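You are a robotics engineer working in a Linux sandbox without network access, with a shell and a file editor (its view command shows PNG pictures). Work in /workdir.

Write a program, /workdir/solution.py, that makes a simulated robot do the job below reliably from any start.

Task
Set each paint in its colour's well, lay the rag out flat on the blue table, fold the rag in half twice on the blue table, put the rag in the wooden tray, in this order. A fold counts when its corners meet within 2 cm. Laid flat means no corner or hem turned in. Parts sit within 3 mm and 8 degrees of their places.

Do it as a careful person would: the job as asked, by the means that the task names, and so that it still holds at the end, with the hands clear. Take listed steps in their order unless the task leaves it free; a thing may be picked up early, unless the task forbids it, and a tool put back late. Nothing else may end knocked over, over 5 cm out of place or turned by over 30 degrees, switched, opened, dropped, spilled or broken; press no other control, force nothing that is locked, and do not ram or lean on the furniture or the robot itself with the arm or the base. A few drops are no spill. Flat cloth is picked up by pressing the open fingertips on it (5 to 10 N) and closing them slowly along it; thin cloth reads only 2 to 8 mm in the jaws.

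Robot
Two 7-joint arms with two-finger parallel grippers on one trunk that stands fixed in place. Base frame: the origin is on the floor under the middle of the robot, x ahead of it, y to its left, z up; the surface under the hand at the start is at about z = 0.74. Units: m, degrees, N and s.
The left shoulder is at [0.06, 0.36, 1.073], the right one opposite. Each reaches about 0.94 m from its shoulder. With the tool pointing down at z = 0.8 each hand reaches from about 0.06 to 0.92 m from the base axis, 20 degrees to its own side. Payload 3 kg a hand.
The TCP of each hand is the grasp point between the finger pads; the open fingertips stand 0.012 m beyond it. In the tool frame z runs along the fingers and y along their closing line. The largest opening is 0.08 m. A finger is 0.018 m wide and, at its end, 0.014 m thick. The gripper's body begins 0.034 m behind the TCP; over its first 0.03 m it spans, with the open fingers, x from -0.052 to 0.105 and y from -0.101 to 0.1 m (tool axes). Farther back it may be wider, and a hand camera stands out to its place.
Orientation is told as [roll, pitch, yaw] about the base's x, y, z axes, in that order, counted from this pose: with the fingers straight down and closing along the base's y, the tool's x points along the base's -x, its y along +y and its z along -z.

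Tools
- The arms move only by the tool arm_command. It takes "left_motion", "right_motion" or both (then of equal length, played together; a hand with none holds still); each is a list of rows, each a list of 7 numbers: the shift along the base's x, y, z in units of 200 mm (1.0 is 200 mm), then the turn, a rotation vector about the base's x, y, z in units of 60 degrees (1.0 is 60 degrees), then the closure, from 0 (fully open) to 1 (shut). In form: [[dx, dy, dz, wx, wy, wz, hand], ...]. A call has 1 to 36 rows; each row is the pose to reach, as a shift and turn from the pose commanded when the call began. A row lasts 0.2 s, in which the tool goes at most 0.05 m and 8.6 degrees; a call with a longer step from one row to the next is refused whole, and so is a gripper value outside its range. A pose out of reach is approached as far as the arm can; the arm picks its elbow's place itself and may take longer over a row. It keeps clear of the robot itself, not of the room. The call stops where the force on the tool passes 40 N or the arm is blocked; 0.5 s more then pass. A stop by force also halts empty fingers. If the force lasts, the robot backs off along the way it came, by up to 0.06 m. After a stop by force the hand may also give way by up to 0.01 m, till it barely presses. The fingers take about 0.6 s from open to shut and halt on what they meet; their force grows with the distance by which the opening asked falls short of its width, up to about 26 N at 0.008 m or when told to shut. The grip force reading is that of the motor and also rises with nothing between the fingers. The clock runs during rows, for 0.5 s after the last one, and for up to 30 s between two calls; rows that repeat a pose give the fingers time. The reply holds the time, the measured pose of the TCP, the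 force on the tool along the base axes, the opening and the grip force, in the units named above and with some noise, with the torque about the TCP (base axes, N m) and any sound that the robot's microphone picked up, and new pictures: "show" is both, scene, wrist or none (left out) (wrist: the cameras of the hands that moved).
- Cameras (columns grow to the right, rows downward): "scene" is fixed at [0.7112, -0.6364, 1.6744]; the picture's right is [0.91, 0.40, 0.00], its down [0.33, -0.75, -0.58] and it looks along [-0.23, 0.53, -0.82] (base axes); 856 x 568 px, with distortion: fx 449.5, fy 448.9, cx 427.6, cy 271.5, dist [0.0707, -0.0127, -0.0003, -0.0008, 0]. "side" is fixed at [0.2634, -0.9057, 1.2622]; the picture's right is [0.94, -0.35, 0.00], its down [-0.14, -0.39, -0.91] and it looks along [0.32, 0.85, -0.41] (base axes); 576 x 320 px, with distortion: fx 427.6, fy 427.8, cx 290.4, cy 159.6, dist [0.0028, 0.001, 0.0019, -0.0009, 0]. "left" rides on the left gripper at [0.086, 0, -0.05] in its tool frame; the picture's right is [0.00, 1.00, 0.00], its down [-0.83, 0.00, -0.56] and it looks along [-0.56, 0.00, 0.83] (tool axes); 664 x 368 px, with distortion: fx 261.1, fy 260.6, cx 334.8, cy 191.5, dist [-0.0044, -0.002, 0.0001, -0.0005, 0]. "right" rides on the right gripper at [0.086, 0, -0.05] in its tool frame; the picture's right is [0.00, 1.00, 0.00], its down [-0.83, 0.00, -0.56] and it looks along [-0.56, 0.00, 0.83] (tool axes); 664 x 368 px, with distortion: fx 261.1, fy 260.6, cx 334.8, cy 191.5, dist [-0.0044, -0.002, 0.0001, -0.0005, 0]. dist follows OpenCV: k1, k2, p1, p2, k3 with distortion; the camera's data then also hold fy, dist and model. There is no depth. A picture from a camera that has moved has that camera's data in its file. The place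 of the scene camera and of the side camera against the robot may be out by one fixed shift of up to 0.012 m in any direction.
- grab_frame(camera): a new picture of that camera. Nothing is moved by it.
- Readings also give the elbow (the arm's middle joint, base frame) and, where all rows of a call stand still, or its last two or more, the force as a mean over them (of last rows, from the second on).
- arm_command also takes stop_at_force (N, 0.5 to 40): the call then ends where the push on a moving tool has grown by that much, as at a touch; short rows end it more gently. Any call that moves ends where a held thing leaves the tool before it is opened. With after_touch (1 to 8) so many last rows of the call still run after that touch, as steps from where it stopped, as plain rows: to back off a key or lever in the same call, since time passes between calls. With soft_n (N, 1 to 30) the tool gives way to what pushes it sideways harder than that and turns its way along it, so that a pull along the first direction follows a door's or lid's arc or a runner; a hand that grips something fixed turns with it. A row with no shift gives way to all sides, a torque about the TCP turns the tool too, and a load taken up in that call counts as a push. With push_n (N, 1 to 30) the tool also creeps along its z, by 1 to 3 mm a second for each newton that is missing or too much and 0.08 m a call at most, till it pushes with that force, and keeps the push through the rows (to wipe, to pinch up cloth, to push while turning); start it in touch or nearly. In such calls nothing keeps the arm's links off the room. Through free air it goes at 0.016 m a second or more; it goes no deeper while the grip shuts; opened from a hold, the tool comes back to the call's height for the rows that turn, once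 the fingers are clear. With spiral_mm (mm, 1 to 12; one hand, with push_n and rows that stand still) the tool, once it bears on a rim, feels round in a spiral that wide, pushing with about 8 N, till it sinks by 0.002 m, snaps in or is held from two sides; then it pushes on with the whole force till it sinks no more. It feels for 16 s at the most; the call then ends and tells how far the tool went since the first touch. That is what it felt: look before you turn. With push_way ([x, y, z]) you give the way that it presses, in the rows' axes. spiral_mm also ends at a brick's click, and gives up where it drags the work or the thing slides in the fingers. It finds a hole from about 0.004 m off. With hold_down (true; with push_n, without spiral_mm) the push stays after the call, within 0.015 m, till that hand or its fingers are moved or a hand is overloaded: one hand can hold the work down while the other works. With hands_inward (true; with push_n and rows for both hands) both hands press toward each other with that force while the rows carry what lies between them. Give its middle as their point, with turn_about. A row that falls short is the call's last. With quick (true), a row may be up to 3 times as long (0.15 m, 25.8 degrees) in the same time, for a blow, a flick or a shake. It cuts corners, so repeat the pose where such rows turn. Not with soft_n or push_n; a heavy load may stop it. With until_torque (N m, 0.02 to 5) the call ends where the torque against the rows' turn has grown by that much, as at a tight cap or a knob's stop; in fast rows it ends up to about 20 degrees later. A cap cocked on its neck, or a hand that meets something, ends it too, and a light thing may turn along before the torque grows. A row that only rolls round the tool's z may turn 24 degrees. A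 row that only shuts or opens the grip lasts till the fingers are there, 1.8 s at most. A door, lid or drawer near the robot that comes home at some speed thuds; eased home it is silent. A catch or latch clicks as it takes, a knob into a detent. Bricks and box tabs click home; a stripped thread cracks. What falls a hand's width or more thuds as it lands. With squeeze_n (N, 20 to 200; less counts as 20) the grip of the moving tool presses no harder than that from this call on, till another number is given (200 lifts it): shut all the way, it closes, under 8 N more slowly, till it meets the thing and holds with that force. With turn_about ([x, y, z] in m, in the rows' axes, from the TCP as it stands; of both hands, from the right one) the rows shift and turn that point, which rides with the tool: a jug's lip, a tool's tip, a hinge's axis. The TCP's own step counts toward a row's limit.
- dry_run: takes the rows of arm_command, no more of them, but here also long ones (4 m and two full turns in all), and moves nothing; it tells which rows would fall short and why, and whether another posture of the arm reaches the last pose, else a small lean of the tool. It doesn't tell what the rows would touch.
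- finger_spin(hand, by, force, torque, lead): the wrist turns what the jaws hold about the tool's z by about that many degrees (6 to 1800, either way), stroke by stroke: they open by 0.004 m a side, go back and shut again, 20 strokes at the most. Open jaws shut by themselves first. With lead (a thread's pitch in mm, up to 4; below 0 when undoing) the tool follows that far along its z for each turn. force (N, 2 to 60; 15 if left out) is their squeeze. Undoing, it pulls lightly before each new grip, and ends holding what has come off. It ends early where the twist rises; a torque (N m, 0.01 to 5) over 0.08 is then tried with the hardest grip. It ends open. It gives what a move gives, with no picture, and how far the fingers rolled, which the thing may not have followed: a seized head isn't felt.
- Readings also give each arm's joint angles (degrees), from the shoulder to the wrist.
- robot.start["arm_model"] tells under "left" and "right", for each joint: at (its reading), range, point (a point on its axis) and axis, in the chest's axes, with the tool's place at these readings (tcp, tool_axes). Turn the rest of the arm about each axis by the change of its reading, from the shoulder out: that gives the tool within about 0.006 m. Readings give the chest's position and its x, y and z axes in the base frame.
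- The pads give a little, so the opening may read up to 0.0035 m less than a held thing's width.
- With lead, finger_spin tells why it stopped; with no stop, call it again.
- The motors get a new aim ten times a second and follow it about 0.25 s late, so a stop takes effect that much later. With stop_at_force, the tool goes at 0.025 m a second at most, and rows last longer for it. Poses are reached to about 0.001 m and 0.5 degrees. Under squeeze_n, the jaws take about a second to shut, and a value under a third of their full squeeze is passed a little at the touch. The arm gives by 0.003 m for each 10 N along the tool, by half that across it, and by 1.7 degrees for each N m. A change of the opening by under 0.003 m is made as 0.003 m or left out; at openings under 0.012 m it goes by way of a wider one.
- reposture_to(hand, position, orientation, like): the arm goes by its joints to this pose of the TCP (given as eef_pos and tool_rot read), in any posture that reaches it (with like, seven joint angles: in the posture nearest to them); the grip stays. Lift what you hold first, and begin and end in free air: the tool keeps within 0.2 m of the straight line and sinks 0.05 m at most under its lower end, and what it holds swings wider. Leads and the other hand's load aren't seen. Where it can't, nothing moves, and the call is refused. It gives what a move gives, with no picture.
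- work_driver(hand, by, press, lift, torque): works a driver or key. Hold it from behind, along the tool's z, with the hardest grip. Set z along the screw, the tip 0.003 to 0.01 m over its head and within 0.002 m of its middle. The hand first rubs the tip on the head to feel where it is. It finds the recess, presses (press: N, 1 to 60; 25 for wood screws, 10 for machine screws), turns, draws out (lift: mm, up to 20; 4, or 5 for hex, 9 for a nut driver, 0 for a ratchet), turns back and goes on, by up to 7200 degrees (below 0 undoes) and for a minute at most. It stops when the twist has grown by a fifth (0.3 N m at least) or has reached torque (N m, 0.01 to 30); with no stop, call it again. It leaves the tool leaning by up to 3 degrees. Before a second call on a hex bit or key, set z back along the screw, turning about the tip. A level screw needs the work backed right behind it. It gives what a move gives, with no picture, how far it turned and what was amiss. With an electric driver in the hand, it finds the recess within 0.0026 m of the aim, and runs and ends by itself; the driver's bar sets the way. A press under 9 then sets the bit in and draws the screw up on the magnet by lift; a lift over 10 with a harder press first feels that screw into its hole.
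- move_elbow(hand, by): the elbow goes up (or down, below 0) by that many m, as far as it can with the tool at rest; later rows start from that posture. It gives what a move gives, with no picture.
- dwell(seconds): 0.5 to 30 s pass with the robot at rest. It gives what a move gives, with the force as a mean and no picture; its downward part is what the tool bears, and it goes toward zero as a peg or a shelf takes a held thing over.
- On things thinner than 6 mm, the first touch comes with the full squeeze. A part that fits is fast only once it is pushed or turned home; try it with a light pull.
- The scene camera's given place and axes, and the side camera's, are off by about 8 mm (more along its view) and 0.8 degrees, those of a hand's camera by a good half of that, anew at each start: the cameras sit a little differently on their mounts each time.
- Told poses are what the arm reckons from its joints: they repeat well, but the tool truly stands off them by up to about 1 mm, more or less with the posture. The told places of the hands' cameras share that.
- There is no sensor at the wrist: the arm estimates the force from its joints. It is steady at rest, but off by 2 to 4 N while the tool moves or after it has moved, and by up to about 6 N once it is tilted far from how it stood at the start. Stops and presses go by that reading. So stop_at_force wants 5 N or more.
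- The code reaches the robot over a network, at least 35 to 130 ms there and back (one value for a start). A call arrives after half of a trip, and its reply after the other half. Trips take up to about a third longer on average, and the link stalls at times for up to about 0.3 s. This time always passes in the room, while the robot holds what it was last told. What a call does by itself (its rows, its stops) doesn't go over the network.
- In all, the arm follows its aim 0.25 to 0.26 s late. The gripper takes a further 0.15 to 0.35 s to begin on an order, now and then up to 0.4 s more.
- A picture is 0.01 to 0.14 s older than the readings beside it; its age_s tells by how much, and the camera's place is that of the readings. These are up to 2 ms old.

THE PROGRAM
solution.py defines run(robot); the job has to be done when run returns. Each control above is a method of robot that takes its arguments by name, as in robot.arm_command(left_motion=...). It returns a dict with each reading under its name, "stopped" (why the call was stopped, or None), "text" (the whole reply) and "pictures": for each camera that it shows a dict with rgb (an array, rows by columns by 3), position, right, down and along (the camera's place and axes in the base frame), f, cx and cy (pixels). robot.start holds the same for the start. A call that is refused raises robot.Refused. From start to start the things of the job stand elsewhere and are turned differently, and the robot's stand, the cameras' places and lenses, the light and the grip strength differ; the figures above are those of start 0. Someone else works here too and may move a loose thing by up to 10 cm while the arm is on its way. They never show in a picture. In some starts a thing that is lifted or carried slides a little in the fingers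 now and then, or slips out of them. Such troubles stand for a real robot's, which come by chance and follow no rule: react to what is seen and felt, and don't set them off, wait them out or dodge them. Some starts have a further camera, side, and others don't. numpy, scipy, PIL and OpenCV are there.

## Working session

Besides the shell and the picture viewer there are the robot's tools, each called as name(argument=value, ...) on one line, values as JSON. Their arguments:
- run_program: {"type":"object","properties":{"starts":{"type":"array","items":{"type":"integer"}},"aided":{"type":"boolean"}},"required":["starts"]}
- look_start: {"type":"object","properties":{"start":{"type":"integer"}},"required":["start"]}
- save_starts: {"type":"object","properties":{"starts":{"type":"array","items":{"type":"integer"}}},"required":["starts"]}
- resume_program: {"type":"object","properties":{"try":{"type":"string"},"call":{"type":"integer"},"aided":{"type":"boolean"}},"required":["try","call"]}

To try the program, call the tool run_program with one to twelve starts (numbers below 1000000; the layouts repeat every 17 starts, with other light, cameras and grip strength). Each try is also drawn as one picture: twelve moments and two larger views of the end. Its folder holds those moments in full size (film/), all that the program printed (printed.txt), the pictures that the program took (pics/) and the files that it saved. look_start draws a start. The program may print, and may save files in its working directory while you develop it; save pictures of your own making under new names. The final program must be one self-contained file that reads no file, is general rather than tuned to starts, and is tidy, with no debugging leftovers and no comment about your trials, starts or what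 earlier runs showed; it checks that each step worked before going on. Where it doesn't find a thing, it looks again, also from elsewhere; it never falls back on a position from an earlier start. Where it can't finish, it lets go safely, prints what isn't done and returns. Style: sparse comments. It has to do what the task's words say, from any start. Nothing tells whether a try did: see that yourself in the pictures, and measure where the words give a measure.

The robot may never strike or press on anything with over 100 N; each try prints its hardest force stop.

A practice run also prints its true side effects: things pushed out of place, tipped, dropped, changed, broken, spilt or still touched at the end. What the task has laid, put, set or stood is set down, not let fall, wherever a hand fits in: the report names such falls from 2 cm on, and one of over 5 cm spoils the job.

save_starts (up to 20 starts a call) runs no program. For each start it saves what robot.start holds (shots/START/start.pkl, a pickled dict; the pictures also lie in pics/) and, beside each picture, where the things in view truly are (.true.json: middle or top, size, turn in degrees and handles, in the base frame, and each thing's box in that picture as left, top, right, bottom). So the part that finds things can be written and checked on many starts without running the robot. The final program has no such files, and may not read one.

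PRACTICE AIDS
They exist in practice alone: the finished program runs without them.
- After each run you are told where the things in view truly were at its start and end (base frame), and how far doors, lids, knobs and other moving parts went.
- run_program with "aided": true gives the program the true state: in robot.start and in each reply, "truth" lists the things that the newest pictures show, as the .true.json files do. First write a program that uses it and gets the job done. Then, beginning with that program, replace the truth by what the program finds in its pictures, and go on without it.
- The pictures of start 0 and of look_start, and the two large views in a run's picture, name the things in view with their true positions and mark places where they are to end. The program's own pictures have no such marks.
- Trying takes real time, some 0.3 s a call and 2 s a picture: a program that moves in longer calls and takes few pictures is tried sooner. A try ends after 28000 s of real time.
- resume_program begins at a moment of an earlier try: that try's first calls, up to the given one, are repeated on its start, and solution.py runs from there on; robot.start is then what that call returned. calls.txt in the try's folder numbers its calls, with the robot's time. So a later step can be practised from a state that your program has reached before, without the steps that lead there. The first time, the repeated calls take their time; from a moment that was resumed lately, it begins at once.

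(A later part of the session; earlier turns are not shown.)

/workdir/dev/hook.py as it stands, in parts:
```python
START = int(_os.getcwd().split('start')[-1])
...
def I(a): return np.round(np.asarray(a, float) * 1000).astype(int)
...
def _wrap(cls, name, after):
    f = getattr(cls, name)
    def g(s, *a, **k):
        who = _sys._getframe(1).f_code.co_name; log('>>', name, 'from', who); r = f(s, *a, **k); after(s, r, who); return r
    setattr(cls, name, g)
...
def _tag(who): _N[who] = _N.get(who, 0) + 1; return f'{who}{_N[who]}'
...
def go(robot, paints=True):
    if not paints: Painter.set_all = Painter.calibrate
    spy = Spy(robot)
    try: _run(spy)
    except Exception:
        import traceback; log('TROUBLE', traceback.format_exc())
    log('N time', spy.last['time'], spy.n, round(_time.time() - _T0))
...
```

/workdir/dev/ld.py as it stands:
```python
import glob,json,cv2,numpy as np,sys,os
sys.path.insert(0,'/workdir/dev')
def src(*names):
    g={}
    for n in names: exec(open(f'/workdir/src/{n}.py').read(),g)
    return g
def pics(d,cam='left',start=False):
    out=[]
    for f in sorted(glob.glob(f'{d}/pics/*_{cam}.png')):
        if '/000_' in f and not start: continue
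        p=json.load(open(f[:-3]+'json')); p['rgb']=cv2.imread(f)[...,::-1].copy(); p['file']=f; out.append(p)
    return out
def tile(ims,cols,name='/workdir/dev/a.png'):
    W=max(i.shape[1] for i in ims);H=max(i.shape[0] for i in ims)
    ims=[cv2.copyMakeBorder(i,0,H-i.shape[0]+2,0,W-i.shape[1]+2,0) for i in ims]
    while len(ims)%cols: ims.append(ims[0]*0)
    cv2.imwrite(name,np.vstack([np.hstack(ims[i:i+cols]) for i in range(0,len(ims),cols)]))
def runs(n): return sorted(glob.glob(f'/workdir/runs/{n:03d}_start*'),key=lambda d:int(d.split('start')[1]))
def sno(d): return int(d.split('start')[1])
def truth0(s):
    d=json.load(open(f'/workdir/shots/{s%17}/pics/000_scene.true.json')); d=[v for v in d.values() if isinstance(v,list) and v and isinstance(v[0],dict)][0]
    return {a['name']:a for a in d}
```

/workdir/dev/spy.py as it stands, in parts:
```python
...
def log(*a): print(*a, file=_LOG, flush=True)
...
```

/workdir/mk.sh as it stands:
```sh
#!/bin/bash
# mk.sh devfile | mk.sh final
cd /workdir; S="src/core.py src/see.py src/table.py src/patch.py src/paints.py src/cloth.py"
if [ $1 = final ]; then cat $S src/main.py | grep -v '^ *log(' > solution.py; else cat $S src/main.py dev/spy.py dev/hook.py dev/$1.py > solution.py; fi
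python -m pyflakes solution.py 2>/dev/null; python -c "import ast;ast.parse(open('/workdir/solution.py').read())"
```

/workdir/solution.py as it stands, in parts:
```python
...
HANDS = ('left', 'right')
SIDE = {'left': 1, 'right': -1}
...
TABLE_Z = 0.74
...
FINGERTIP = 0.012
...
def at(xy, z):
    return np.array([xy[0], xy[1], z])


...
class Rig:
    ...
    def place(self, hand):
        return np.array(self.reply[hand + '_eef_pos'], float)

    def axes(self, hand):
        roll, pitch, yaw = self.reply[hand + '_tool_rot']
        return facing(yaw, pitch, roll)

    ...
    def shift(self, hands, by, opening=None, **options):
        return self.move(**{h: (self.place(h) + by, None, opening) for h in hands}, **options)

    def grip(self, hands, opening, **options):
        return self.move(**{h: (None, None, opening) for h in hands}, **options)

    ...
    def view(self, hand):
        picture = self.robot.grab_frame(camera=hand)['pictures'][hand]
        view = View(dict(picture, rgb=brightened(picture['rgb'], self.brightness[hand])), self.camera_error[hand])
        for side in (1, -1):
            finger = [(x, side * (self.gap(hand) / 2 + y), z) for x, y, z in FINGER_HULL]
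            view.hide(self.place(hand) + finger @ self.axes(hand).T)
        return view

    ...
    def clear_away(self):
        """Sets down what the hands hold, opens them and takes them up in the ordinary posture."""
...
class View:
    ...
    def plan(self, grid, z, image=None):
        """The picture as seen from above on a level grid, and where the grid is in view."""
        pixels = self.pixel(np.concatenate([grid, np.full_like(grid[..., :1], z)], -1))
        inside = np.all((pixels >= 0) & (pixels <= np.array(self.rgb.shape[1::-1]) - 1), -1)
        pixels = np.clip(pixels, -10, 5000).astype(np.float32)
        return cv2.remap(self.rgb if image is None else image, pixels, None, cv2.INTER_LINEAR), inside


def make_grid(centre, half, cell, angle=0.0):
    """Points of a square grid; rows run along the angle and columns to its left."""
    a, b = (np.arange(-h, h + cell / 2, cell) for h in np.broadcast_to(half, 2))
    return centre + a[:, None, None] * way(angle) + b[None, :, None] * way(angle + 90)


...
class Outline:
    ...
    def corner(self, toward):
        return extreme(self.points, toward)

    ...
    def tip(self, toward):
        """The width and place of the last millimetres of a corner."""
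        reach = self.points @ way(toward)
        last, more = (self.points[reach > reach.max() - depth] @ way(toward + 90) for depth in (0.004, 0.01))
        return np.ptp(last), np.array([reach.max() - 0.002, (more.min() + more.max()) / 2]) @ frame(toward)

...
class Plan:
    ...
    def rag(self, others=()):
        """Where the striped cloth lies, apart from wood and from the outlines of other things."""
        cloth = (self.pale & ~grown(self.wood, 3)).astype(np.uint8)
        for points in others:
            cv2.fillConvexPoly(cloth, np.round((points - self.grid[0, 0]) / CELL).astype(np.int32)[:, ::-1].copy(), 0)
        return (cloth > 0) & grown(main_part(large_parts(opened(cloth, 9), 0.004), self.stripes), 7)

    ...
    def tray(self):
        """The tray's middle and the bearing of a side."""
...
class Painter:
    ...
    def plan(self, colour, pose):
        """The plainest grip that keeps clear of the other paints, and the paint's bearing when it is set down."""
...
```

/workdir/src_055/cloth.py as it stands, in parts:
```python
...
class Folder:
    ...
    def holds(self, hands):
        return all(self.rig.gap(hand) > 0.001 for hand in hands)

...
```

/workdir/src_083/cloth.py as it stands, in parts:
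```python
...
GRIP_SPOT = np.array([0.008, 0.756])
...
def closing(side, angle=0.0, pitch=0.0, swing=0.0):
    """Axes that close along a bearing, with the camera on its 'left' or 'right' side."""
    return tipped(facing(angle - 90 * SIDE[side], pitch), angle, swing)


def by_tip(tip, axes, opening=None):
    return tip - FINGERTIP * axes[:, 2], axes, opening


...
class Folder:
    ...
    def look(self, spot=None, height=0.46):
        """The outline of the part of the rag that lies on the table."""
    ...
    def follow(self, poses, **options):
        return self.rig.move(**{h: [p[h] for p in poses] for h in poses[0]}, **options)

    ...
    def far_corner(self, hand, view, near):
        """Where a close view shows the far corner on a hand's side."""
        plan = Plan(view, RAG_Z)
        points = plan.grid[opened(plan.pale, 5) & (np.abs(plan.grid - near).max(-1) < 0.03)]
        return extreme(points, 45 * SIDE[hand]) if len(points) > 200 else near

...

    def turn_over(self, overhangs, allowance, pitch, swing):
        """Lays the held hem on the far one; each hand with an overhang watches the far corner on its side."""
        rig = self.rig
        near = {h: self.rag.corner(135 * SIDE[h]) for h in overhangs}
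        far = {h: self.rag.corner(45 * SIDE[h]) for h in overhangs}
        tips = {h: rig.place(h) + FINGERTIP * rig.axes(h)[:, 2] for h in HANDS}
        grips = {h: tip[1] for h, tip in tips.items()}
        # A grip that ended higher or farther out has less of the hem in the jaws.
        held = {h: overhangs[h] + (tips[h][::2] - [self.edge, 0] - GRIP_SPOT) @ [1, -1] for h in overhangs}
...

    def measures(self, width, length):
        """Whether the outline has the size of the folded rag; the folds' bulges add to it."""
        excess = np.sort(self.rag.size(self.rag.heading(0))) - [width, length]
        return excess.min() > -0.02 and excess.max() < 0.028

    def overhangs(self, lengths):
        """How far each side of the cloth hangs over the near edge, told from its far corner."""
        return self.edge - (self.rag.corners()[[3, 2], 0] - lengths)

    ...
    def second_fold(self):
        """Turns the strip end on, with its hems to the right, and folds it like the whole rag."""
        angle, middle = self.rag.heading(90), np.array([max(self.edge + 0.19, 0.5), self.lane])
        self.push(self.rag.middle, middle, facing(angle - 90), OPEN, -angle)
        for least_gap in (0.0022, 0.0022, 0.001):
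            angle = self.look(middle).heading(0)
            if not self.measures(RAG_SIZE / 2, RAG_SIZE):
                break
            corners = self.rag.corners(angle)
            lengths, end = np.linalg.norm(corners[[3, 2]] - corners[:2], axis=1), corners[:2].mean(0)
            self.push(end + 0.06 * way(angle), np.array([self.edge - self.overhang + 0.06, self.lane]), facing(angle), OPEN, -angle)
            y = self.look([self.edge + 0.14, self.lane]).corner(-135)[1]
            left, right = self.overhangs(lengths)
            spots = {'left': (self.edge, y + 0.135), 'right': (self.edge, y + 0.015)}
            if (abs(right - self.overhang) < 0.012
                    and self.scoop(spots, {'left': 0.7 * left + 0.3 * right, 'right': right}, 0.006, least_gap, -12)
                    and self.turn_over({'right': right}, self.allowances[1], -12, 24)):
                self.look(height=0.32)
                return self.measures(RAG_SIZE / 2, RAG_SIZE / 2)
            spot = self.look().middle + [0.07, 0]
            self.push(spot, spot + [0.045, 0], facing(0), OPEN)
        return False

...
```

View /workdir/dev/a.png

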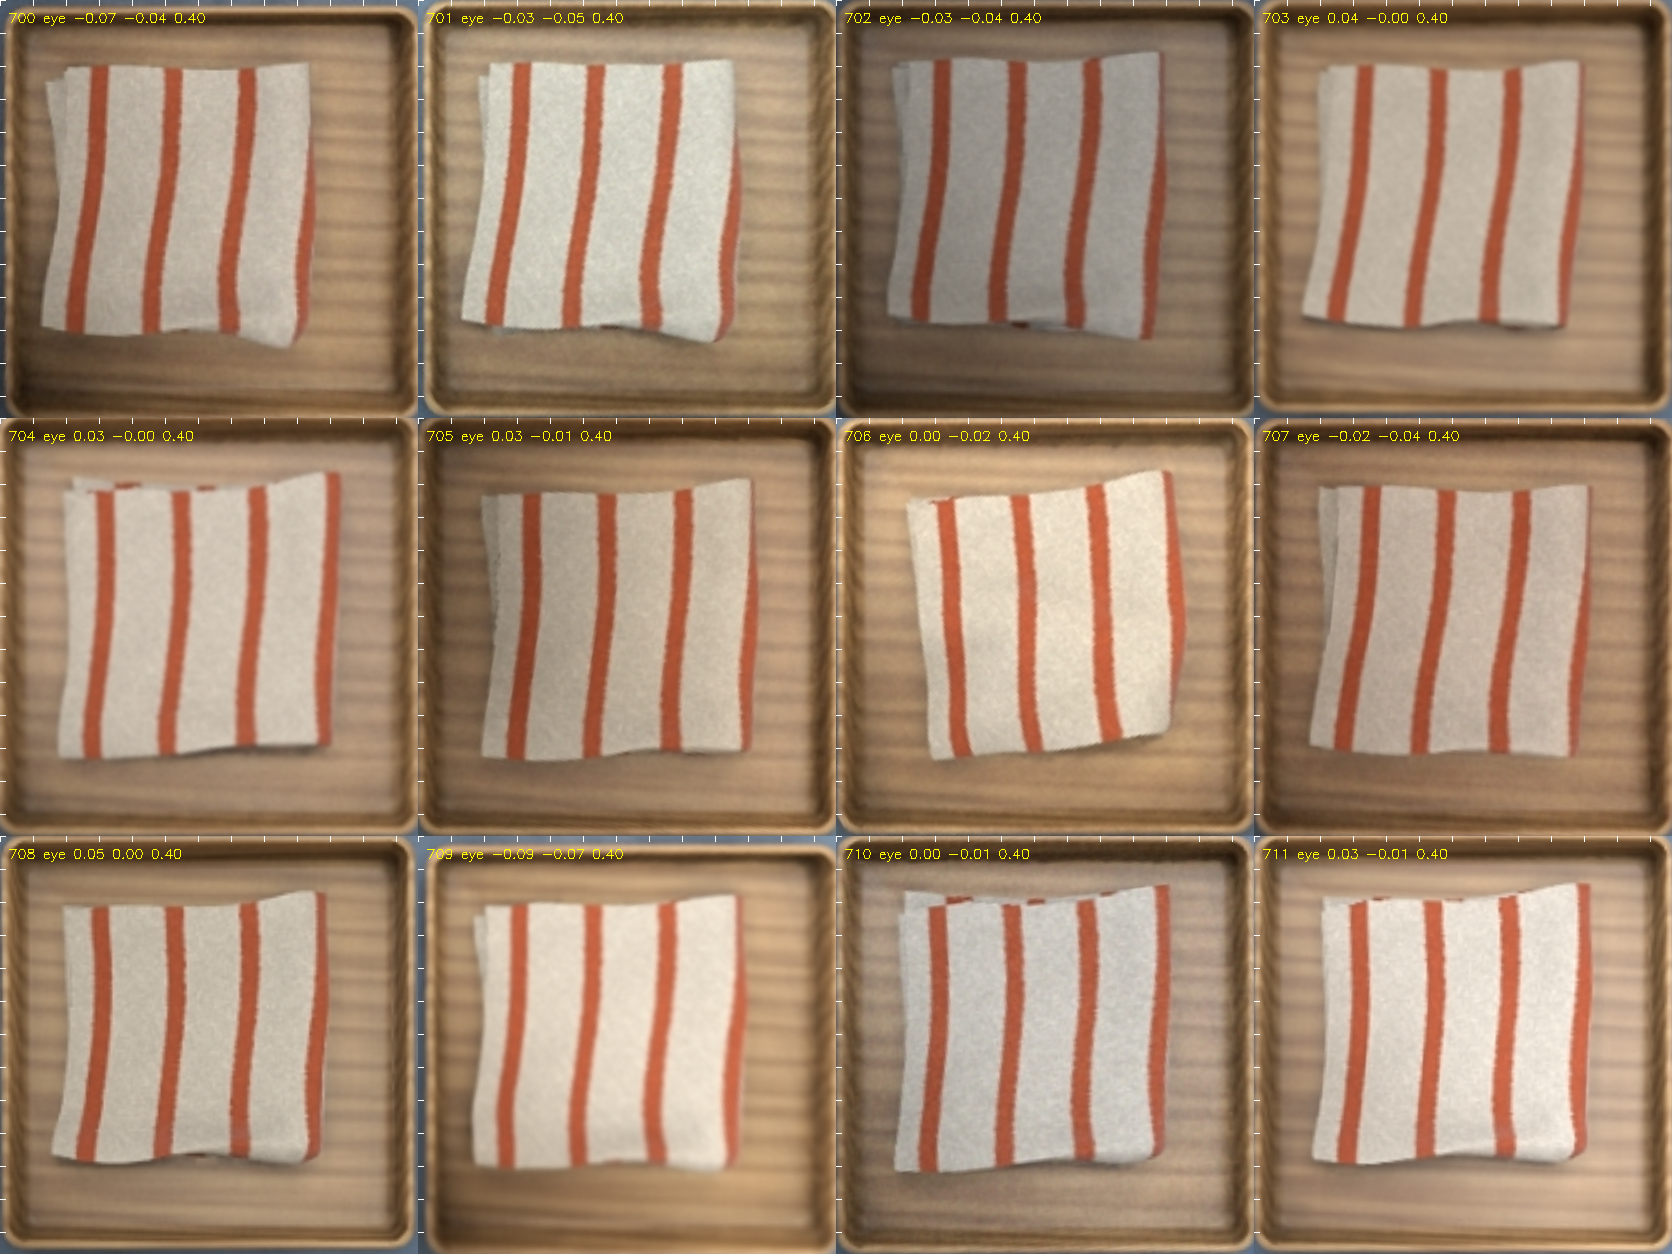

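```bash
cd /workdir && cp solution.py final_084.py && python - <<'E'
import re
s=open('src/cloth.py').read()
old=s[s.index("    def turn_over(self"):s.index("    def measures(self")]
new='''    def turn_over(self, overhangs, allowance, pitch, swing, guides=HANDS):
        """Lays the held hem on the far one; each hand watches the far corner on its side, and the guides steer sideways."""
        rig = self.rig
        near = {h: self.rag.corner(135 * SIDE[h]) for h in HANDS}
        far = {h: self.rag.corner(45 * SIDE[h]) for h in HANDS}
        tips = {h: rig.place(h) + FINGERTIP * rig.axes(h)[:, 2] for h in HANDS}
        grips = {h: tip[1] for h, tip in tips.items()}
        # A grip that ended higher or farther out has less of the hem in the jaws.
        held = {h: overhangs[h] + (tips[h][::2] - [self.edge, 0] - GRIP_SPOT) @ [1, -1] for h in HANDS}
        # A far hem that is out of reach is towed nearer by the held one.
        tow = np.clip(far['right'][0] - max(0.69, self.edge + 0.205), 0, 0.12)
        far = {h: corner - [0.8 * tow, 0] for h, corner in far.items()}
        brink = dict.fromkeys(HANDS, self.edge)

        def carry(xs, y, stations, step=0.02):
            poses = [{h: by_tip([xs[h] + x, grips[h] + y, TABLE_Z + z], closing(h, 0, pitch, lean))
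                      for h in HANDS} for x, z, lean in stations]
            return self.follow(poses, step=step, rest=1) and rig.holds(HANDS)

        def target():
            return {h: far[h][0] - held[h] + allowance[0] for h in far}, allowance[1] + np.mean([far[h][1] - near[h][1] for h in guides])
        if (carry(brink, 0, ((0.012 - 0.4 * tow, 0.052, 40), (0.06 - tow, 0.105, 22)))
                and carry(*target(), ((-0.176, 0.115, 10), (-0.116, 0.12, 0), (-0.061, 0.088, -18), (-0.034, 0.06, -swing)))):
            log('N guess', [I(c - [self.edge, 0]) for c in far.values()], 'near', [I(c[1]) for c in near.values()], 'held', I(list(held.values())))
            far = {h: self.far_corner(h, rig.view(h), corner) for h, corner in far.items()}
            log('N far', [I(c - [self.edge, 0]) for c in far.values()], I(list(overhangs.values())))
            self.rag.middle = far['right'] + [-0.08, (grips['left'] - grips['right']) / 2 + 0.02]
            if carry(*target(), ((-0.01, 0.036, -swing),), 0.012):
                rig.grip(HANDS, 0.04, count=2, rest=1)
                rig.shift(HANDS, [0.018, 0, 0.005], step=0.01)
                rig.shift(HANDS, [0, 0, 0.07], step=0.02)
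                return True
        carry(brink, 0, ((0.06, 0.105, 22), (0.005, 0.025, 30)))
        rig.clear_away()
        return False

'''
s=s.replace(old,new)
s=s.replace("self.turn_over({'right': right}, self.allowances[1], -12, 24)):","self.turn_over({'left': left, 'right': right}, self.allowances[1], -12, 24, ['right'])):")
open('src/cloth.py','w').write(s)
E
cat > dev/x3.py <<'E'
def _close(rig, hand, name, spot, yaw, yaw2):
    ims = []
    for h, y, fw in ((0.15, yaw, 0), (0.11, yaw, 45), (0.11, yaw2, 45)):
        try: v = rig.look(hand, spot, h, y, fw)
        except Exception as e: log('close failed', e); continue
        im = v.plan(make_grid(spot, 0.045, 0.0003), 0.742)[0][..., ::-1].copy()
        for t in range(0, 301, 33): im[t, :5] = 255; im[:5, t] = 255
        cv2.putText(im, f'{START} {name} %d %d %d' % tuple(I(v.origin - at(spot, 0.742))), (8, 20), 0, .45, (0, 255, 255), 1); ims.append(im)
    cv2.imwrite(f'c_{name}.png', np.hstack(ims))
def _f2(s, r, who):
    if r: _close(s.rig, 'left', 'F2', s.rag.corner(45) - [0.008, 0.004], -90, -160)
_wrap(Folder, 'second_fold', _f2)
def _tr(s, r, who):
    if r: _close(s.rig, 'right', 'T', s.rag.corner(s.tray.angle + 45) - [0.004, -0.008], 90, 180)
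_wrap(Folder, 'in_tray', _tr)
def _far(s, r, who):
    if who != 'align_cameras':
        n = _tag('far'); cv2.imwrite(f'v_{n}.png', s.rig.last_view.rgb[..., ::-1])
_wrap(Folder, 'far_corner', _far)
def run(robot): go(robot, paints=False)
E
./mk.sh x3 && cp solution.py /tmp/x3.py && ./mk.sh final && python dev/fake.py | tail -2; cp /tmp/x3.py solution.py
```

```text
Traceback (most recent call last):
  File "/workdir/dev/fake.py", line 45, in <module>
    r=Robot(); G['run'](r); print(r.n,'calls'); os.system("test -f log.txt && grep -E '^(N|SEE|TRAY|TROUBLE|  File|[A-Za-z]*Error)' log.txt; rm -rf "+os.getcwd())
               ~~~~~~~~^^^
  File "/workdir/solution.py", line 1480, in run
    attempt(rig, lambda: folder.fold_and_stow(painter.palette, done))
    ~~~~~~~^^^^^^^^^^^^^^^^^^^^^^^^^^^^^^^^^^^^^^^^^^^^^^^^^^^^^^^^^^
  File "/workdir/solution.py", line 1466, in attempt
    work()
    ~~~~^^
  File "/workdir/solution.py", line 1480, in <lambda>
    attempt(rig, lambda: folder.fold_and_stow(painter.palette, done))
                         ~~~~~~~~~~~~~~~~~~~~^^^^^^^^^^^^^^^^^^^^^^^
  File "/workdir/solution.py", line 1449, in fold_and_stow
    if self.first_fold(left_inset) and self.second_fold():
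                                       ~~~~~~~~~~~~~~~~^^
  File "/workdir/solution.py", line 1379, in second_fold
    and self.turn_over({'left': left, 'right': right}, self.allowances[1], -12, 24, ['right'])):
        ~~~~~~~~~~~~~~^^^^^^^^^^^^^^^^^^^^^^^^^^^^^^^^^^^^^^^^^^^^^^^^^^^^^^^^^^^^^^^^^^^^^^^^
  File "/workdir/dev/fake.py", line 36, in g
    def g(s,*a,**k): r=f(s,*a,**k); fn(s,*a); return r
                                    ~~^^^^^^
TypeError: <lambda>() takes 5 positional arguments but 6 were given
```

```bash
cd /workdir && grep -n "turn_over" dev/fake.py; sed -i 's/fn(s,\*a); return r/fn(s,*a[:fn.__code__.co_argcount-1]); return r/' dev/fake.py; ./mk.sh final && python dev/fake.py | tail -2; ./mk.sh x3
```

```text
41:after('Folder','turn_over',lambda s,t,a,p,w:W.update(rag=((0.56,0),(.16,.316 if p==0 else .16),0)))
Done
298 calls
```

run_program(starts=[700,701,702,709,597,706,707,705,703,613,710,610], aided=true)

```text
start 700: the program ran to its end; ended at 470 s after 254 calls; force stops 0; side effects: none; picture: runs/085_start700/film.png
truly, at the start (base frame, m): enamel palette middle [0.725, 0.496, 0.745], turned 147.0 degrees; paint pan middle [0.518, 0.484, 0.751], turned -90.0 degrees; paint pan middle [0.518, 0.391, 0.751], turned -85.0 degrees; paint pan middle [0.518, 0.577, 0.751], turned -95.0 degrees; paint pan middle [0.518, 0.531, 0.751], turned -85.0 degrees; paint pan middle [0.518, 0.438, 0.751], turned -95.0 degrees; rag middle [0.667, 0.194, 0.75], its own corners [[0.525, 0.294, 0.741], [0.529, 0.12, 0.744], [0.814, 0.073, 0.741], [0.804, 0.286, 0.741]], 59% lying open; blue table top [0.795, 0.19, 0.74], turned 90.0 degrees; cloth tray top [0.716, -0.063, 0.745], turned -87.0 degrees; grey paint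 tray middle [0.518, 0.484, 0.745], turned -90.0 degrees; wooden tray middle [0.716, -0.063, 0.755], turned -87.0 degrees
truly, at the end (base frame, m): enamel palette middle [0.725, 0.496, 0.745], turned 147.0 degrees; paint pan middle [0.518, 0.484, 0.751], turned -90.0 degrees; paint pan middle [0.518, 0.391, 0.751], turned -85.0 degrees; paint pan middle [0.518, 0.577, 0.751], turned -95.0 degrees; paint pan middle [0.518, 0.531, 0.751], turned -85.0 degrees; paint pan middle [0.518, 0.438, 0.751], turned -95.0 degrees; rag middle [0.711, -0.08, 0.751], its own corners [[0.64, -0.166, 0.752], [0.638, -0.154, 0.751], [0.636, -0.151, 0.754], [0.641, -0.165, 0.746]], 27% lying open; blue table top [0.795, 0.19, 0.74], turned 90.0 degrees; cloth tray top [0.715, -0.066, 0.745], turned -88.0 degrees; grey paint tray middle [0.518, 0.484, 0.745], turned -90.0 degrees
Done

start 701: the program ran to its end; ended at 482 s after 252 calls; force stops 0; side effects: none; picture: runs/085_start701/film.png
truly, at the start (base frame, m): enamel palette middle [0.721, 0.623, 0.745], turned 96.0 degrees; paint pan middle [0.531, 0.595, 0.751], turned -88.0 degrees; paint pan middle [0.535, 0.502, 0.751], turned -83.0 degrees; paint pan middle [0.527, 0.688, 0.751], turned -93.0 degrees; paint pan middle [0.529, 0.641, 0.751], turned -83.0 degrees; paint pan middle [0.533, 0.548, 0.751], turned -93.0 degrees; rag middle [0.667, 0.294, 0.75], its own corners [[0.526, 0.394, 0.741], [0.529, 0.22, 0.744], [0.814, 0.173, 0.741], [0.804, 0.385, 0.741]], 59% lying open; blue table top [0.795, 0.29, 0.74], turned 90.0 degrees; cloth tray top [0.633, 0.043, 0.745], turned -120.0 degrees; grey paint tray middle [0.531, 0.595, 0.745], turned -88.0 degrees; wooden tray middle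 [0.633, 0.043, 0.755], turned -120.0 degrees
truly, at the end (base frame, m): enamel palette middle [0.721, 0.623, 0.745], turned 96.0 degrees; paint pan middle [0.531, 0.595, 0.751], turned -88.0 degrees; paint pan middle [0.535, 0.502, 0.751], turned -83.0 degrees; paint pan middle [0.527, 0.688, 0.751], turned -93.0 degrees; paint pan middle [0.529, 0.641, 0.751], turned -83.0 degrees; paint pan middle [0.533, 0.548, 0.751], turned -93.0 degrees; rag middle [0.62, 0.039, 0.751], its own corners [[0.512, 0.008, 0.75], [0.52, 0.013, 0.751], [0.517, 0.017, 0.753], [0.516, 0.011, 0.746]], 27% lying open; blue table top [0.795, 0.29, 0.74], turned 90.0 degrees; cloth tray top [0.631, 0.043, 0.745], turned -120.0 degrees; grey paint tray middle [0.531, 0.595, 0.745], turned -88.0 degrees
Done

start 702: the program ran to its end; ended at 476 s after 253 calls; force stops 0; side effects: none; picture: runs/085_start702/film.png
truly, at the start (base frame, m): enamel palette middle [0.686, 0.438, 0.745], turned 100.0 degrees; paint pan middle [0.531, 0.524, 0.751], turned -98.0 degrees; paint pan middle [0.518, 0.432, 0.751], turned -93.0 degrees; paint pan middle [0.544, 0.616, 0.751], turned -103.0 degrees; paint pan middle [0.537, 0.57, 0.751], turned -93.0 degrees; paint pan middle [0.525, 0.478, 0.751], turned -103.0 degrees; rag middle [0.667, 0.194, 0.75], its own corners [[0.525, 0.294, 0.741], [0.529, 0.12, 0.744], [0.814, 0.073, 0.741], [0.804, 0.286, 0.741]], 59% lying open; blue table top [0.795, 0.19, 0.74], turned 90.0 degrees; cloth tray top [0.665, -0.062, 0.745], turned -94.0 degrees; wooden tray middle [0.665, -0.062, 0.755], turned -94.0 degrees; grey paint tray middle [0.531, 0.524, 0.745], turned -98.0 degrees
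truly, at the end (base frame, m): enamel palette middle [0.686, 0.438, 0.745], turned 100.0 degrees; paint pan middle [0.531, 0.524, 0.751], turned -98.0 degrees; paint pan middle [0.518, 0.432, 0.751], turned -93.0 degrees; paint pan middle [0.544, 0.616, 0.751], turned -103.0 degrees; paint pan middle [0.537, 0.57, 0.751], turned -93.0 degrees; paint pan middle [0.525, 0.478, 0.751], turned -103.0 degrees; rag middle [0.652, -0.068, 0.752], its own corners [[0.578, -0.149, 0.75], [0.579, -0.139, 0.751], [0.579, -0.137, 0.753], [0.579, -0.144, 0.746]], 25% lying open; blue table top [0.795, 0.19, 0.74], turned 90.0 degrees; cloth tray top [0.661, -0.061, 0.745], turned -94.0 degrees; grey paint tray middle [0.531, 0.524, 0.745], turned -98.0 degrees
Done

start 709: the program ran to its end; ended at 466 s after 252 calls; force stops 0; side effects: none; picture: runs/085_start709/film.png
truly, at the start (base frame, m): enamel palette middle [0.667, 0.545, 0.745], turned -101.0 degrees; paint pan middle [0.533, 0.552, 0.751], turned -87.0 degrees; paint pan middle [0.538, 0.459, 0.751], turned -82.0 degrees; paint pan middle [0.528, 0.644, 0.751], turned -92.0 degrees; paint pan middle [0.531, 0.598, 0.751], turned -82.0 degrees; paint pan middle [0.535, 0.505, 0.751], turned -92.0 degrees; rag middle [0.667, 0.244, 0.75], its own corners [[0.526, 0.344, 0.741], [0.529, 0.17, 0.744], [0.814, 0.123, 0.741], [0.804, 0.335, 0.741]], 59% lying open; blue table top [0.795, 0.24, 0.74], turned 90.0 degrees; cloth tray top [0.75, -0.062, 0.745], turned -97.0 degrees; grey paint tray middle [0.533, 0.552, 0.745], turned -87.0 degrees
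truly, at the end (base frame, m): enamel palette middle [0.667, 0.545, 0.745], turned -101.0 degrees; paint pan middle [0.533, 0.552, 0.751], turned -87.0 degrees; paint pan middle [0.538, 0.459, 0.751], turned -82.0 degrees; paint pan middle [0.528, 0.644, 0.751], turned -92.0 degrees; paint pan middle [0.531, 0.598, 0.751], turned -82.0 degrees; paint pan middle [0.535, 0.505, 0.751], turned -92.0 degrees; rag middle [0.738, -0.065, 0.751], its own corners [[0.651, -0.136, 0.754], [0.652, -0.124, 0.751], [0.654, -0.123, 0.753], [0.65, -0.13, 0.746]], 27% lying open; blue table top [0.795, 0.24, 0.74], turned 90.0 degrees; cloth tray top [0.748, -0.058, 0.745], turned -97.0 degrees; grey paint tray middle [0.533, 0.552, 0.745], turned -87.0 degrees
Done

start 597: the program ran to its end; ended at 486 s after 252 calls; force stops 0; side effects: none; picture: runs/085_start597/film.png
truly, at the start (base frame, m): enamel palette middle [0.778, 0.439, 0.745], turned 165.0 degrees; paint pan middle [0.573, 0.366, 0.751], turned -85.0 degrees; paint pan middle [0.582, 0.273, 0.751], turned -80.0 degrees; paint pan middle [0.564, 0.458, 0.751], turned -90.0 degrees; paint pan middle [0.569, 0.412, 0.751], turned -80.0 degrees; paint pan middle [0.577, 0.319, 0.751], turned -90.0 degrees; rag middle [0.717, 0.095, 0.752], its own corners [[0.575, 0.194, 0.741], [0.58, 0.019, 0.744], [0.859, -0.027, 0.741], [0.854, 0.185, 0.741]], 57% lying open; blue table top [0.845, 0.09, 0.74], turned 90.0 degrees; cloth tray top [0.777, -0.135, 0.745], turned -116.0 degrees; grey paint tray middle [0.573, 0.366, 0.745], turned -85.0 degrees; wooden tray middle [0.777, -0.135, 0.755], turned -116.0 degrees
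truly, at the end (base frame, m): enamel palette middle [0.778, 0.439, 0.745], turned 165.0 degrees; paint pan middle [0.573, 0.366, 0.751], turned -85.0 degrees; paint pan middle [0.582, 0.273, 0.751], turned -80.0 degrees; paint pan middle [0.564, 0.458, 0.751], turned -90.0 degrees; paint pan middle [0.569, 0.412, 0.751], turned -80.0 degrees; paint pan middle [0.577, 0.319, 0.751], turned -90.0 degrees; rag middle [0.769, -0.132, 0.75], its own corners [[0.66, -0.17, 0.748], [0.671, -0.175, 0.751], [0.678, -0.168, 0.753], [0.666, -0.163, 0.746]], 28% lying open; blue table top [0.845, 0.09, 0.74], turned 90.0 degrees; cloth tray top [0.779, -0.133, 0.745], turned -115.0 degrees; grey paint tray middle [0.573, 0.366, 0.745], turned -85.0 degrees
Done

start 706: the program ran to its end; ended at 494 s after 250 calls; force stops 0; side effects: none; picture: runs/085_start706/film.png
truly, at the start (base frame, m): enamel palette middle [0.653, 0.397, 0.745], turned -96.0 degrees; paint pan middle [0.494, 0.487, 0.751], turned -103.0 degrees; paint pan middle [0.473, 0.396, 0.751], turned -98.0 degrees; paint pan middle [0.516, 0.577, 0.751], turned -108.0 degrees; paint pan middle [0.505, 0.532, 0.751], turned -98.0 degrees; paint pan middle [0.484, 0.441, 0.751], turned -108.0 degrees; rag middle [0.617, 0.144, 0.75], its own corners [[0.476, 0.244, 0.741], [0.479, 0.07, 0.744], [0.764, 0.023, 0.741], [0.754, 0.235, 0.741]], 59% lying open; blue table top [0.745, 0.14, 0.74], turned 90.0 degrees; cloth tray top [0.62, -0.118, 0.745], turned -122.0 degrees; wooden tray middle [0.62, -0.118, 0.755], turned -122.0 degrees; grey paint tray middle [0.494, 0.487, 0.745], turned -103.0 degrees
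truly, at the end (base frame, m): enamel palette middle [0.653, 0.397, 0.745], turned -96.0 degrees; paint pan middle [0.494, 0.487, 0.751], turned -103.0 degrees; paint pan middle [0.473, 0.396, 0.751], turned -98.0 degrees; paint pan middle [0.516, 0.577, 0.751], turned -108.0 degrees; paint pan middle [0.505, 0.532, 0.751], turned -98.0 degrees; paint pan middle [0.484, 0.441, 0.751], turned -108.0 degrees; rag middle [0.618, -0.118, 0.75], its own corners [[0.509, -0.146, 0.751], [0.515, -0.146, 0.752], [0.519, -0.142, 0.752], [0.514, -0.143, 0.746]], 28% lying open; blue table top [0.745, 0.14, 0.74], turned 90.0 degrees; cloth tray top [0.622, -0.117, 0.745], turned -122.0 degrees; grey paint tray middle [0.494, 0.487, 0.745], turned -103.0 degrees; wooden tray middle [0.622, -0.117, 0.755], turned -122.0 degrees
Done

start 707: the program ran to its end; ended at 470 s after 250 calls; force stops 0; side effects: none; picture: runs/085_start707/film.png
truly, at the start (base frame, m): enamel palette middle [0.577, 0.557, 0.745], turned 84.0 degrees; paint pan middle [0.419, 0.531, 0.751], turned -83.0 degrees; paint pan middle [0.43, 0.439, 0.751], turned -78.0 degrees; paint pan middle [0.408, 0.623, 0.751], turned -88.0 degrees; paint pan middle [0.414, 0.577, 0.751], turned -78.0 degrees; paint pan middle [0.425, 0.485, 0.751], turned -88.0 degrees; rag middle [0.567, 0.244, 0.75], its own corners [[0.426, 0.344, 0.741], [0.429, 0.17, 0.744], [0.714, 0.123, 0.741], [0.704, 0.335, 0.741]], 59% lying open; blue table top [0.695, 0.24, 0.74], turned 90.0 degrees; cloth tray top [0.636, -0.047, 0.745], turned -86.0 degrees; grey paint tray middle [0.419, 0.531, 0.745], turned -83.0 degrees; wooden tray middle [0.636, -0.047, 0.755], turned -86.0 degrees
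truly, at the end (base frame, m): enamel palette middle [0.577, 0.557, 0.745], turned 84.0 degrees; paint pan middle [0.419, 0.531, 0.751], turned -83.0 degrees; paint pan middle [0.43, 0.439, 0.751], turned -78.0 degrees; paint pan middle [0.408, 0.623, 0.751], turned -88.0 degrees; paint pan middle [0.414, 0.577, 0.751], turned -78.0 degrees; paint pan middle [0.425, 0.485, 0.751], turned -88.0 degrees; rag middle [0.627, -0.055, 0.75], its own corners [[0.555, -0.141, 0.751], [0.552, -0.13, 0.752], [0.552, -0.127, 0.753], [0.554, -0.136, 0.746]], 27% lying open; blue table top [0.695, 0.24, 0.74], turned 90.0 degrees; cloth tray top [0.633, -0.045, 0.745], turned -87.0 degrees; grey paint tray middle [0.419, 0.531, 0.745], turned -83.0 degrees
Done

start 705: the program ran to its end; ended at 477 s after 251 calls; force stops 0; side effects: none; picture: runs/085_start705/film.png
truly, at the start (base frame, m): enamel palette middle [0.585, 0.395, 0.745], turned -96.0 degrees; paint pan middle [0.461, 0.417, 0.751], turned -96.0 degrees; paint pan middle [0.45, 0.324, 0.751], turned -91.0 degrees; paint pan middle [0.471, 0.509, 0.751], turned -101.0 degrees; paint pan middle [0.466, 0.463, 0.751], turned -91.0 degrees; paint pan middle [0.456, 0.37, 0.751], turned -101.0 degrees; rag middle [0.567, 0.145, 0.752], its own corners [[0.426, 0.244, 0.741], [0.43, 0.07, 0.744], [0.705, 0.035, 0.769], [0.703, 0.236, 0.741]], 55% lying open; blue table top [0.695, 0.14, 0.74], turned 90.0 degrees; cloth tray top [0.582, -0.078, 0.745], turned -81.0 degrees; grey paint tray middle [0.461, 0.417, 0.745], turned -96.0 degrees; wooden tray middle [0.582, -0.078, 0.755], turned -81.0 degrees
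truly, at the end (base frame, m): enamel palette middle [0.585, 0.395, 0.745], turned -96.0 degrees; paint pan middle [0.461, 0.417, 0.751], turned -96.0 degrees; paint pan middle [0.45, 0.324, 0.751], turned -91.0 degrees; paint pan middle [0.471, 0.509, 0.751], turned -101.0 degrees; paint pan middle [0.466, 0.463, 0.751], turned -91.0 degrees; paint pan middle [0.456, 0.37, 0.751], turned -101.0 degrees; rag middle [0.57, -0.08, 0.753], its own corners [[0.52, -0.177, 0.748], [0.527, -0.171, 0.751], [0.524, -0.169, 0.752], [0.517, -0.171, 0.746]], 26% lying open; blue table top [0.695, 0.14, 0.74], turned 90.0 degrees; cloth tray top [0.578, -0.079, 0.745], turned -80.0 degrees; grey paint tray middle [0.461, 0.417, 0.745], turned -96.0 degrees; wooden tray middle [0.578, -0.079, 0.755], turned -80.0 degrees
Done

start 703: the program ran to its end; ended at 490 s after 274 calls; force stops 0; side effects: none; picture: runs/085_start703/film.png
truly, at the start (base frame, m): enamel palette middle [0.499, 0.372, 0.745], turned 59.0 degrees; paint pan middle [0.314, 0.455, 0.751], turned -86.0 degrees; paint pan middle [0.32, 0.362, 0.751], turned -81.0 degrees; paint pan middle [0.307, 0.548, 0.751], turned -91.0 degrees; paint pan middle [0.31, 0.501, 0.751], turned -81.0 degrees; paint pan middle [0.317, 0.409, 0.751], turned -91.0 degrees; rag middle [0.467, 0.144, 0.75], its own corners [[0.325, 0.244, 0.741], [0.329, 0.07, 0.744], [0.614, 0.023, 0.741], [0.604, 0.236, 0.741]], 59% lying open; blue table top [0.595, 0.14, 0.74], turned 90.0 degrees; cloth tray top [0.512, -0.154, 0.745], turned -74.0 degrees; wooden tray middle [0.512, -0.154, 0.755], turned -74.0 degrees
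truly, at the end (base frame, m): enamel palette middle [0.499, 0.372, 0.745], turned 59.0 degrees; paint pan middle [0.314, 0.455, 0.751], turned -86.0 degrees; paint pan middle [0.32, 0.362, 0.751], turned -81.0 degrees; paint pan middle [0.307, 0.548, 0.751], turned -91.0 degrees; paint pan middle [0.31, 0.501, 0.751], turned -81.0 degrees; paint pan middle [0.317, 0.409, 0.751], turned -91.0 degrees; rag middle [0.511, -0.164, 0.75], its own corners [[0.459, -0.258, 0.747], [0.457, -0.252, 0.75], [0.452, -0.252, 0.753], [0.452, -0.259, 0.746]], 27% lying open; blue table top [0.595, 0.14, 0.74], turned 90.0 degrees; cloth tray top [0.513, -0.152, 0.745], turned -74.0 degrees; grey paint tray middle [0.314, 0.455, 0.745], turned -86.0 degrees; wooden tray middle [0.513, -0.152, 0.755], turned -74.0 degrees
Done

start 613: the program ran to its end; ended at 478 s after 262 calls; force stops 0; side effects: none; picture: runs/085_start613/film.png
truly, at the start (base frame, m): enamel palette middle [0.578, 0.441, 0.745], turned -78.0 degrees; paint pan middle [0.404, 0.49, 0.751], turned -69.0 degrees; paint pan middle [0.437, 0.404, 0.751], turned -64.0 degrees; paint pan middle [0.371, 0.577, 0.751], turned -74.0 degrees; paint pan middle [0.387, 0.534, 0.751], turned -64.0 degrees; paint pan middle [0.421, 0.447, 0.751], turned -74.0 degrees; rag middle [0.517, 0.194, 0.751], its own corners [[0.376, 0.294, 0.741], [0.38, 0.12, 0.744], [0.659, 0.072, 0.741], [0.654, 0.285, 0.741]], 57% lying open; blue table top [0.645, 0.19, 0.74], turned 90.0 degrees; cloth tray top [0.501, -0.035, 0.745], turned -96.0 degrees; wooden tray middle [0.501, -0.035, 0.755], turned -96.0 degrees; grey paint tray middle [0.404, 0.49, 0.745], turned -69.0 degrees
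truly, at the end (base frame, m): enamel palette middle [0.578, 0.441, 0.745], turned -78.0 degrees; paint pan middle [0.404, 0.49, 0.751], turned -69.0 degrees; paint pan middle [0.437, 0.404, 0.751], turned -64.0 degrees; paint pan middle [0.371, 0.577, 0.751], turned -74.0 degrees; paint pan middle [0.387, 0.534, 0.751], turned -64.0 degrees; paint pan middle [0.421, 0.447, 0.751], turned -74.0 degrees; rag middle [0.498, -0.042, 0.75], its own corners [[0.418, -0.119, 0.749], [0.417, -0.106, 0.751], [0.413, -0.104, 0.754], [0.415, -0.113, 0.746]], 28% lying open; blue table top [0.645, 0.19, 0.74], turned 90.0 degrees; cloth tray top [0.503, -0.032, 0.745], turned -96.0 degrees; grey paint tray middle [0.404, 0.49, 0.745], turned -69.0 degrees
Done

start 710: the program ran to its end; ended at 478 s after 252 calls; force stops 0; side effects: none; picture: runs/085_start710/film.png
truly, at the start (base frame, m): enamel palette middle [0.62, 0.31, 0.745], turned 88.0 degrees; paint pan middle [0.469, 0.421, 0.751], turned -76.0 degrees; paint pan middle [0.491, 0.33, 0.751], turned -71.0 degrees; paint pan middle [0.447, 0.511, 0.751], turned -81.0 degrees; paint pan middle [0.458, 0.466, 0.751], turned -71.0 degrees; paint pan middle [0.48, 0.375, 0.751], turned -81.0 degrees; rag middle [0.567, 0.094, 0.75], its own corners [[0.425, 0.194, 0.741], [0.429, 0.02, 0.744], [0.714, -0.027, 0.741], [0.704, 0.185, 0.741]], 59% lying open; blue table top [0.695, 0.09, 0.74], turned 90.0 degrees; cloth tray top [0.642, -0.185, 0.745], turned -96.0 degrees; wooden tray middle [0.642, -0.185, 0.755], turned -96.0 degrees; grey paint tray middle [0.469, 0.421, 0.745], turned -76.0 degrees
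truly, at the end (base frame, m): enamel palette middle [0.62, 0.31, 0.745], turned 88.0 degrees; paint pan middle [0.469, 0.421, 0.751], turned -76.0 degrees; paint pan middle [0.491, 0.33, 0.751], turned -71.0 degrees; paint pan middle [0.447, 0.511, 0.751], turned -81.0 degrees; paint pan middle [0.458, 0.466, 0.751], turned -71.0 degrees; paint pan middle [0.48, 0.375, 0.751], turned -81.0 degrees; rag middle [0.632, -0.189, 0.753], its own corners [[0.554, -0.267, 0.749], [0.562, -0.262, 0.75], [0.561, -0.258, 0.752], [0.555, -0.26, 0.746]], 26% lying open; blue table top [0.695, 0.09, 0.74], turned 90.0 degrees; cloth tray top [0.641, -0.184, 0.745], turned -97.0 degrees; grey paint tray middle [0.469, 0.421, 0.745], turned -76.0 degrees; wooden tray middle [0.641, -0.184, 0.755], turned -97.0 degrees
Done

start 610: the program ran to its end; ended at 484 s after 250 calls; force stops 0; side effects: none; picture: runs/085_start610/film.png
truly, at the start (base frame, m): enamel palette middle [0.669, 0.414, 0.745], turned 155.0 degrees; paint pan middle [0.461, 0.435, 0.751], turned -89.0 degrees; paint pan middle [0.462, 0.342, 0.751], turned -84.0 degrees; paint pan middle [0.459, 0.527, 0.751], turned -94.0 degrees; paint pan middle [0.46, 0.481, 0.751], turned -84.0 degrees; paint pan middle [0.461, 0.388, 0.751], turned -94.0 degrees; rag middle [0.617, 0.145, 0.752], its own corners [[0.476, 0.244, 0.741], [0.479, 0.07, 0.744], [0.754, 0.023, 0.741], [0.753, 0.237, 0.741]], 57% lying open; blue table top [0.745, 0.14, 0.74], turned 90.0 degrees; cloth tray top [0.635, -0.104, 0.745], turned -63.0 degrees; wooden tray middle [0.635, -0.104, 0.755], turned -63.0 degrees; grey paint tray middle [0.461, 0.435, 0.745], turned -89.0 degrees
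truly, at the end (base frame, m): enamel palette middle [0.669, 0.414, 0.745], turned 155.0 degrees; paint pan middle [0.461, 0.435, 0.751], turned -89.0 degrees; paint pan middle [0.462, 0.342, 0.751], turned -84.0 degrees; paint pan middle [0.459, 0.527, 0.751], turned -94.0 degrees; paint pan middle [0.46, 0.481, 0.751], turned -84.0 degrees; paint pan middle [0.461, 0.388, 0.751], turned -94.0 degrees; rag middle [0.635, -0.12, 0.752], its own corners [[0.609, -0.226, 0.748], [0.601, -0.215, 0.75], [0.599, -0.216, 0.752], [0.608, -0.222, 0.746]], 26% lying open; blue table top [0.745, 0.14, 0.74], turned 90.0 degrees; cloth tray top [0.634, -0.105, 0.745], turned -64.0 degrees; grey paint tray middle [0.461, 0.435, 0.745], turned -89.0 degrees; wooden tray middle [0.634, -0.105, 0.755], turned -64.0 degrees
Done
```

```bash
cd /workdir && cat > dev/cs.py <<'E'
import sys,glob,cv2,numpy as np
ims=[cv2.imread(f) for f in sorted(glob.glob(f'/workdir/runs/{sys.argv[1]}_start*/c_{sys.argv[2]}.png'))]
ims=[cv2.copyMakeBorder(i,0,2,0,906-i.shape[1],0) for i in ims]
if len(ims)%2: ims.append(ims[0]*0)
cv2.imwrite(f'/workdir/dev/c_{sys.argv[2]}.png',np.vstack([np.hstack(ims[i:i+2]) for i in range(0,len(ims),2)]))
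E
python dev/cs.py 085 F2; python dev/cs.py 085 T; cd dev; python res.py 085; cd ..; for d in runs/085_start*; do echo $d $(grep "^N guess" $d/log.txt | tail -1 | sed 's/array//g') $(grep "^N far" $d/log.txt | tail -1| sed 's/array//g'); done
```

```text
597 e496 s42 F1 1,5,7 8,4,0 s42 | F2 5,-2,6 8,5,5 3,10,6 =12 s42 | T 7,4,2 0,13,5 -9,8,7 =18 t486/909
610 e395 s42 F1 -3,1,9 0,4,2 s42 | F2 3,2,7 -5,-4,7 -5,-5,9 =11 s42 | T 3,3,3 -3,-7,5 -2,-9,6 =15 t483/893
613 e295 s30 F1 -7,2,4 -4,2,2 s30 | F2 2,7,3 -4,5,4 -5,0,8 =11 s30 | T 0,6,4 -4,-3,5 -3,-9,8 =16 t477/923
700 e445 s42 F1 -2,1,8 0,2,2 s42 | F2 2,2,6 -4,-1,6 -5,-2,8 =9 s42 | T 0,0,6 -7,-9,5 -7,-12,8 =16 t470/879
701 e446 s42 F1 -1,-1,7 -2,1,2 s42 | F2 0,0,5 -3,2,6 -4,-1,7 =8 s42 | T 4,1,4 -4,0,5 -2,-5,7 =10 t481/895
702 e445 s42 F1 -2,3,7 1,2,1 s42 | F2 3,1,6 -2,1,6 -4,1,8 =9 s42 | T 4,4,4 -3,-3,6 -4,-5,7 =13 t476/901
703 e245 s18 F1 -7,-1,5 -3,4,2 s18 | F2 0,5,4 -2,4,4 -4,-1,8 =9 s42 | T -4,5,1 -7,2,4 -5,-2,7 =10 t489/943
705 e345 s42 F1 -1,4,6 0,3,2 s42 | F2 4,1,4 5,7,6 4,6,8 =10 s42 | T 3,6,2 -4,9,6 -4,4,6 =12 t476/912
706 e396 s42 F1 2,5,6 6,4,0 s42 | F2 5,-3,4 5,3,5 1,7,6 =10 s42 | T 5,1,5 0,3,6 -4,0,6 =10 t493/922
707 e346 s42 F1 -3,3,8 2,4,1 s42 | F2 3,2,5 -2,-3,6 -3,-2,8 =8 s42 | T 2,4,5 -3,-4,6 -4,-6,8 =13 t469/878
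709 e446 s42 F1 -2,4,8 5,5,2 s42 | F2 6,2,0 -4,-1,5 -5,2,6 =12 s42 | T 2,5,8 -5,-2,5 -8,-2,7 =14 t465/871
710 e345 s42 F1 2,2,7 2,3,1 s42 | F2 3,-3,5 3,2,5 1,3,7 =7 s42 | T 5,4,3 -3,4,5 -5,1,6 =12 t477/915
runs/085_start597 N guess [([220, 52]), ([ 225, -107])] near [np.int64(55), np.int64(-113)] held [29 18] N far [([210, 35]), ([ 213, -107])] [28 16]
runs/085_start610 N guess [([291, 81]), ([297, -77])] near [np.int64(84), np.int64(-81)] held [24 19] N far [([289, 67]), ([289, -85])] [25 15]
runs/085_start613 N guess [([298, 82]), ([301, -79])] near [np.int64(81), np.int64(-82)] held [27 18] N far [([293, 76]), ([298, -80])] [26 16]
runs/085_start700 N guess [([254, 81]), ([257, -78])] near [np.int64(83), np.int64(-82)] held [25 18] N far [([252, 63]), ([249, -86])] [26 17]
runs/085_start701 N guess [([252, 149]), ([256, -9])] near [np.int64(150), np.int64(-14)] held [26 18] N far [([253, 132]), ([251, -17])] [26 15]
runs/085_start702 N guess [([251, 80]), ([257, -79])] near [np.int64(84), np.int64(-81)] held [27 18] N far [([250, 68]), ([255, -80])] [27 19]
runs/085_start703 N guess [([304, 80]), ([305, -80])] near [np.int64(82), np.int64(-83)] held [20 15] N far [([297, 73]), ([305, -80])] [21 12]
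runs/085_start705 N guess [([297, 87]), ([307, -70])] near [np.int64(82), np.int64(-80)] held [28 19] N far [([292, 76]), ([304, -67])] [27 15]
runs/085_start706 N guess [([287, 81]), ([296, -79])] near [np.int64(81), np.int64(-83)] held [30 18] N far [([288, 71]), ([300, -73])] [30 17]
runs/085_start707 N guess [([295, 106]), ([304, -53])] near [np.int64(103), np.int64(-59)] held [30 18] N far [([289, 94]), ([295, -56])] [29 15]
runs/085_start709 N guess [([251, 102]), ([257, -57])] near [np.int64(107), np.int64(-58)] held [25 19] N far [([249, 85]), ([248, -65])] [25 17]
runs/085_start710 N guess [([296, 55]), ([ 305, -105])] near [np.int64(53), np.int64(-111)] held [29 18] N far [([290, 41]), ([ 302, -101])] [30 15]
```

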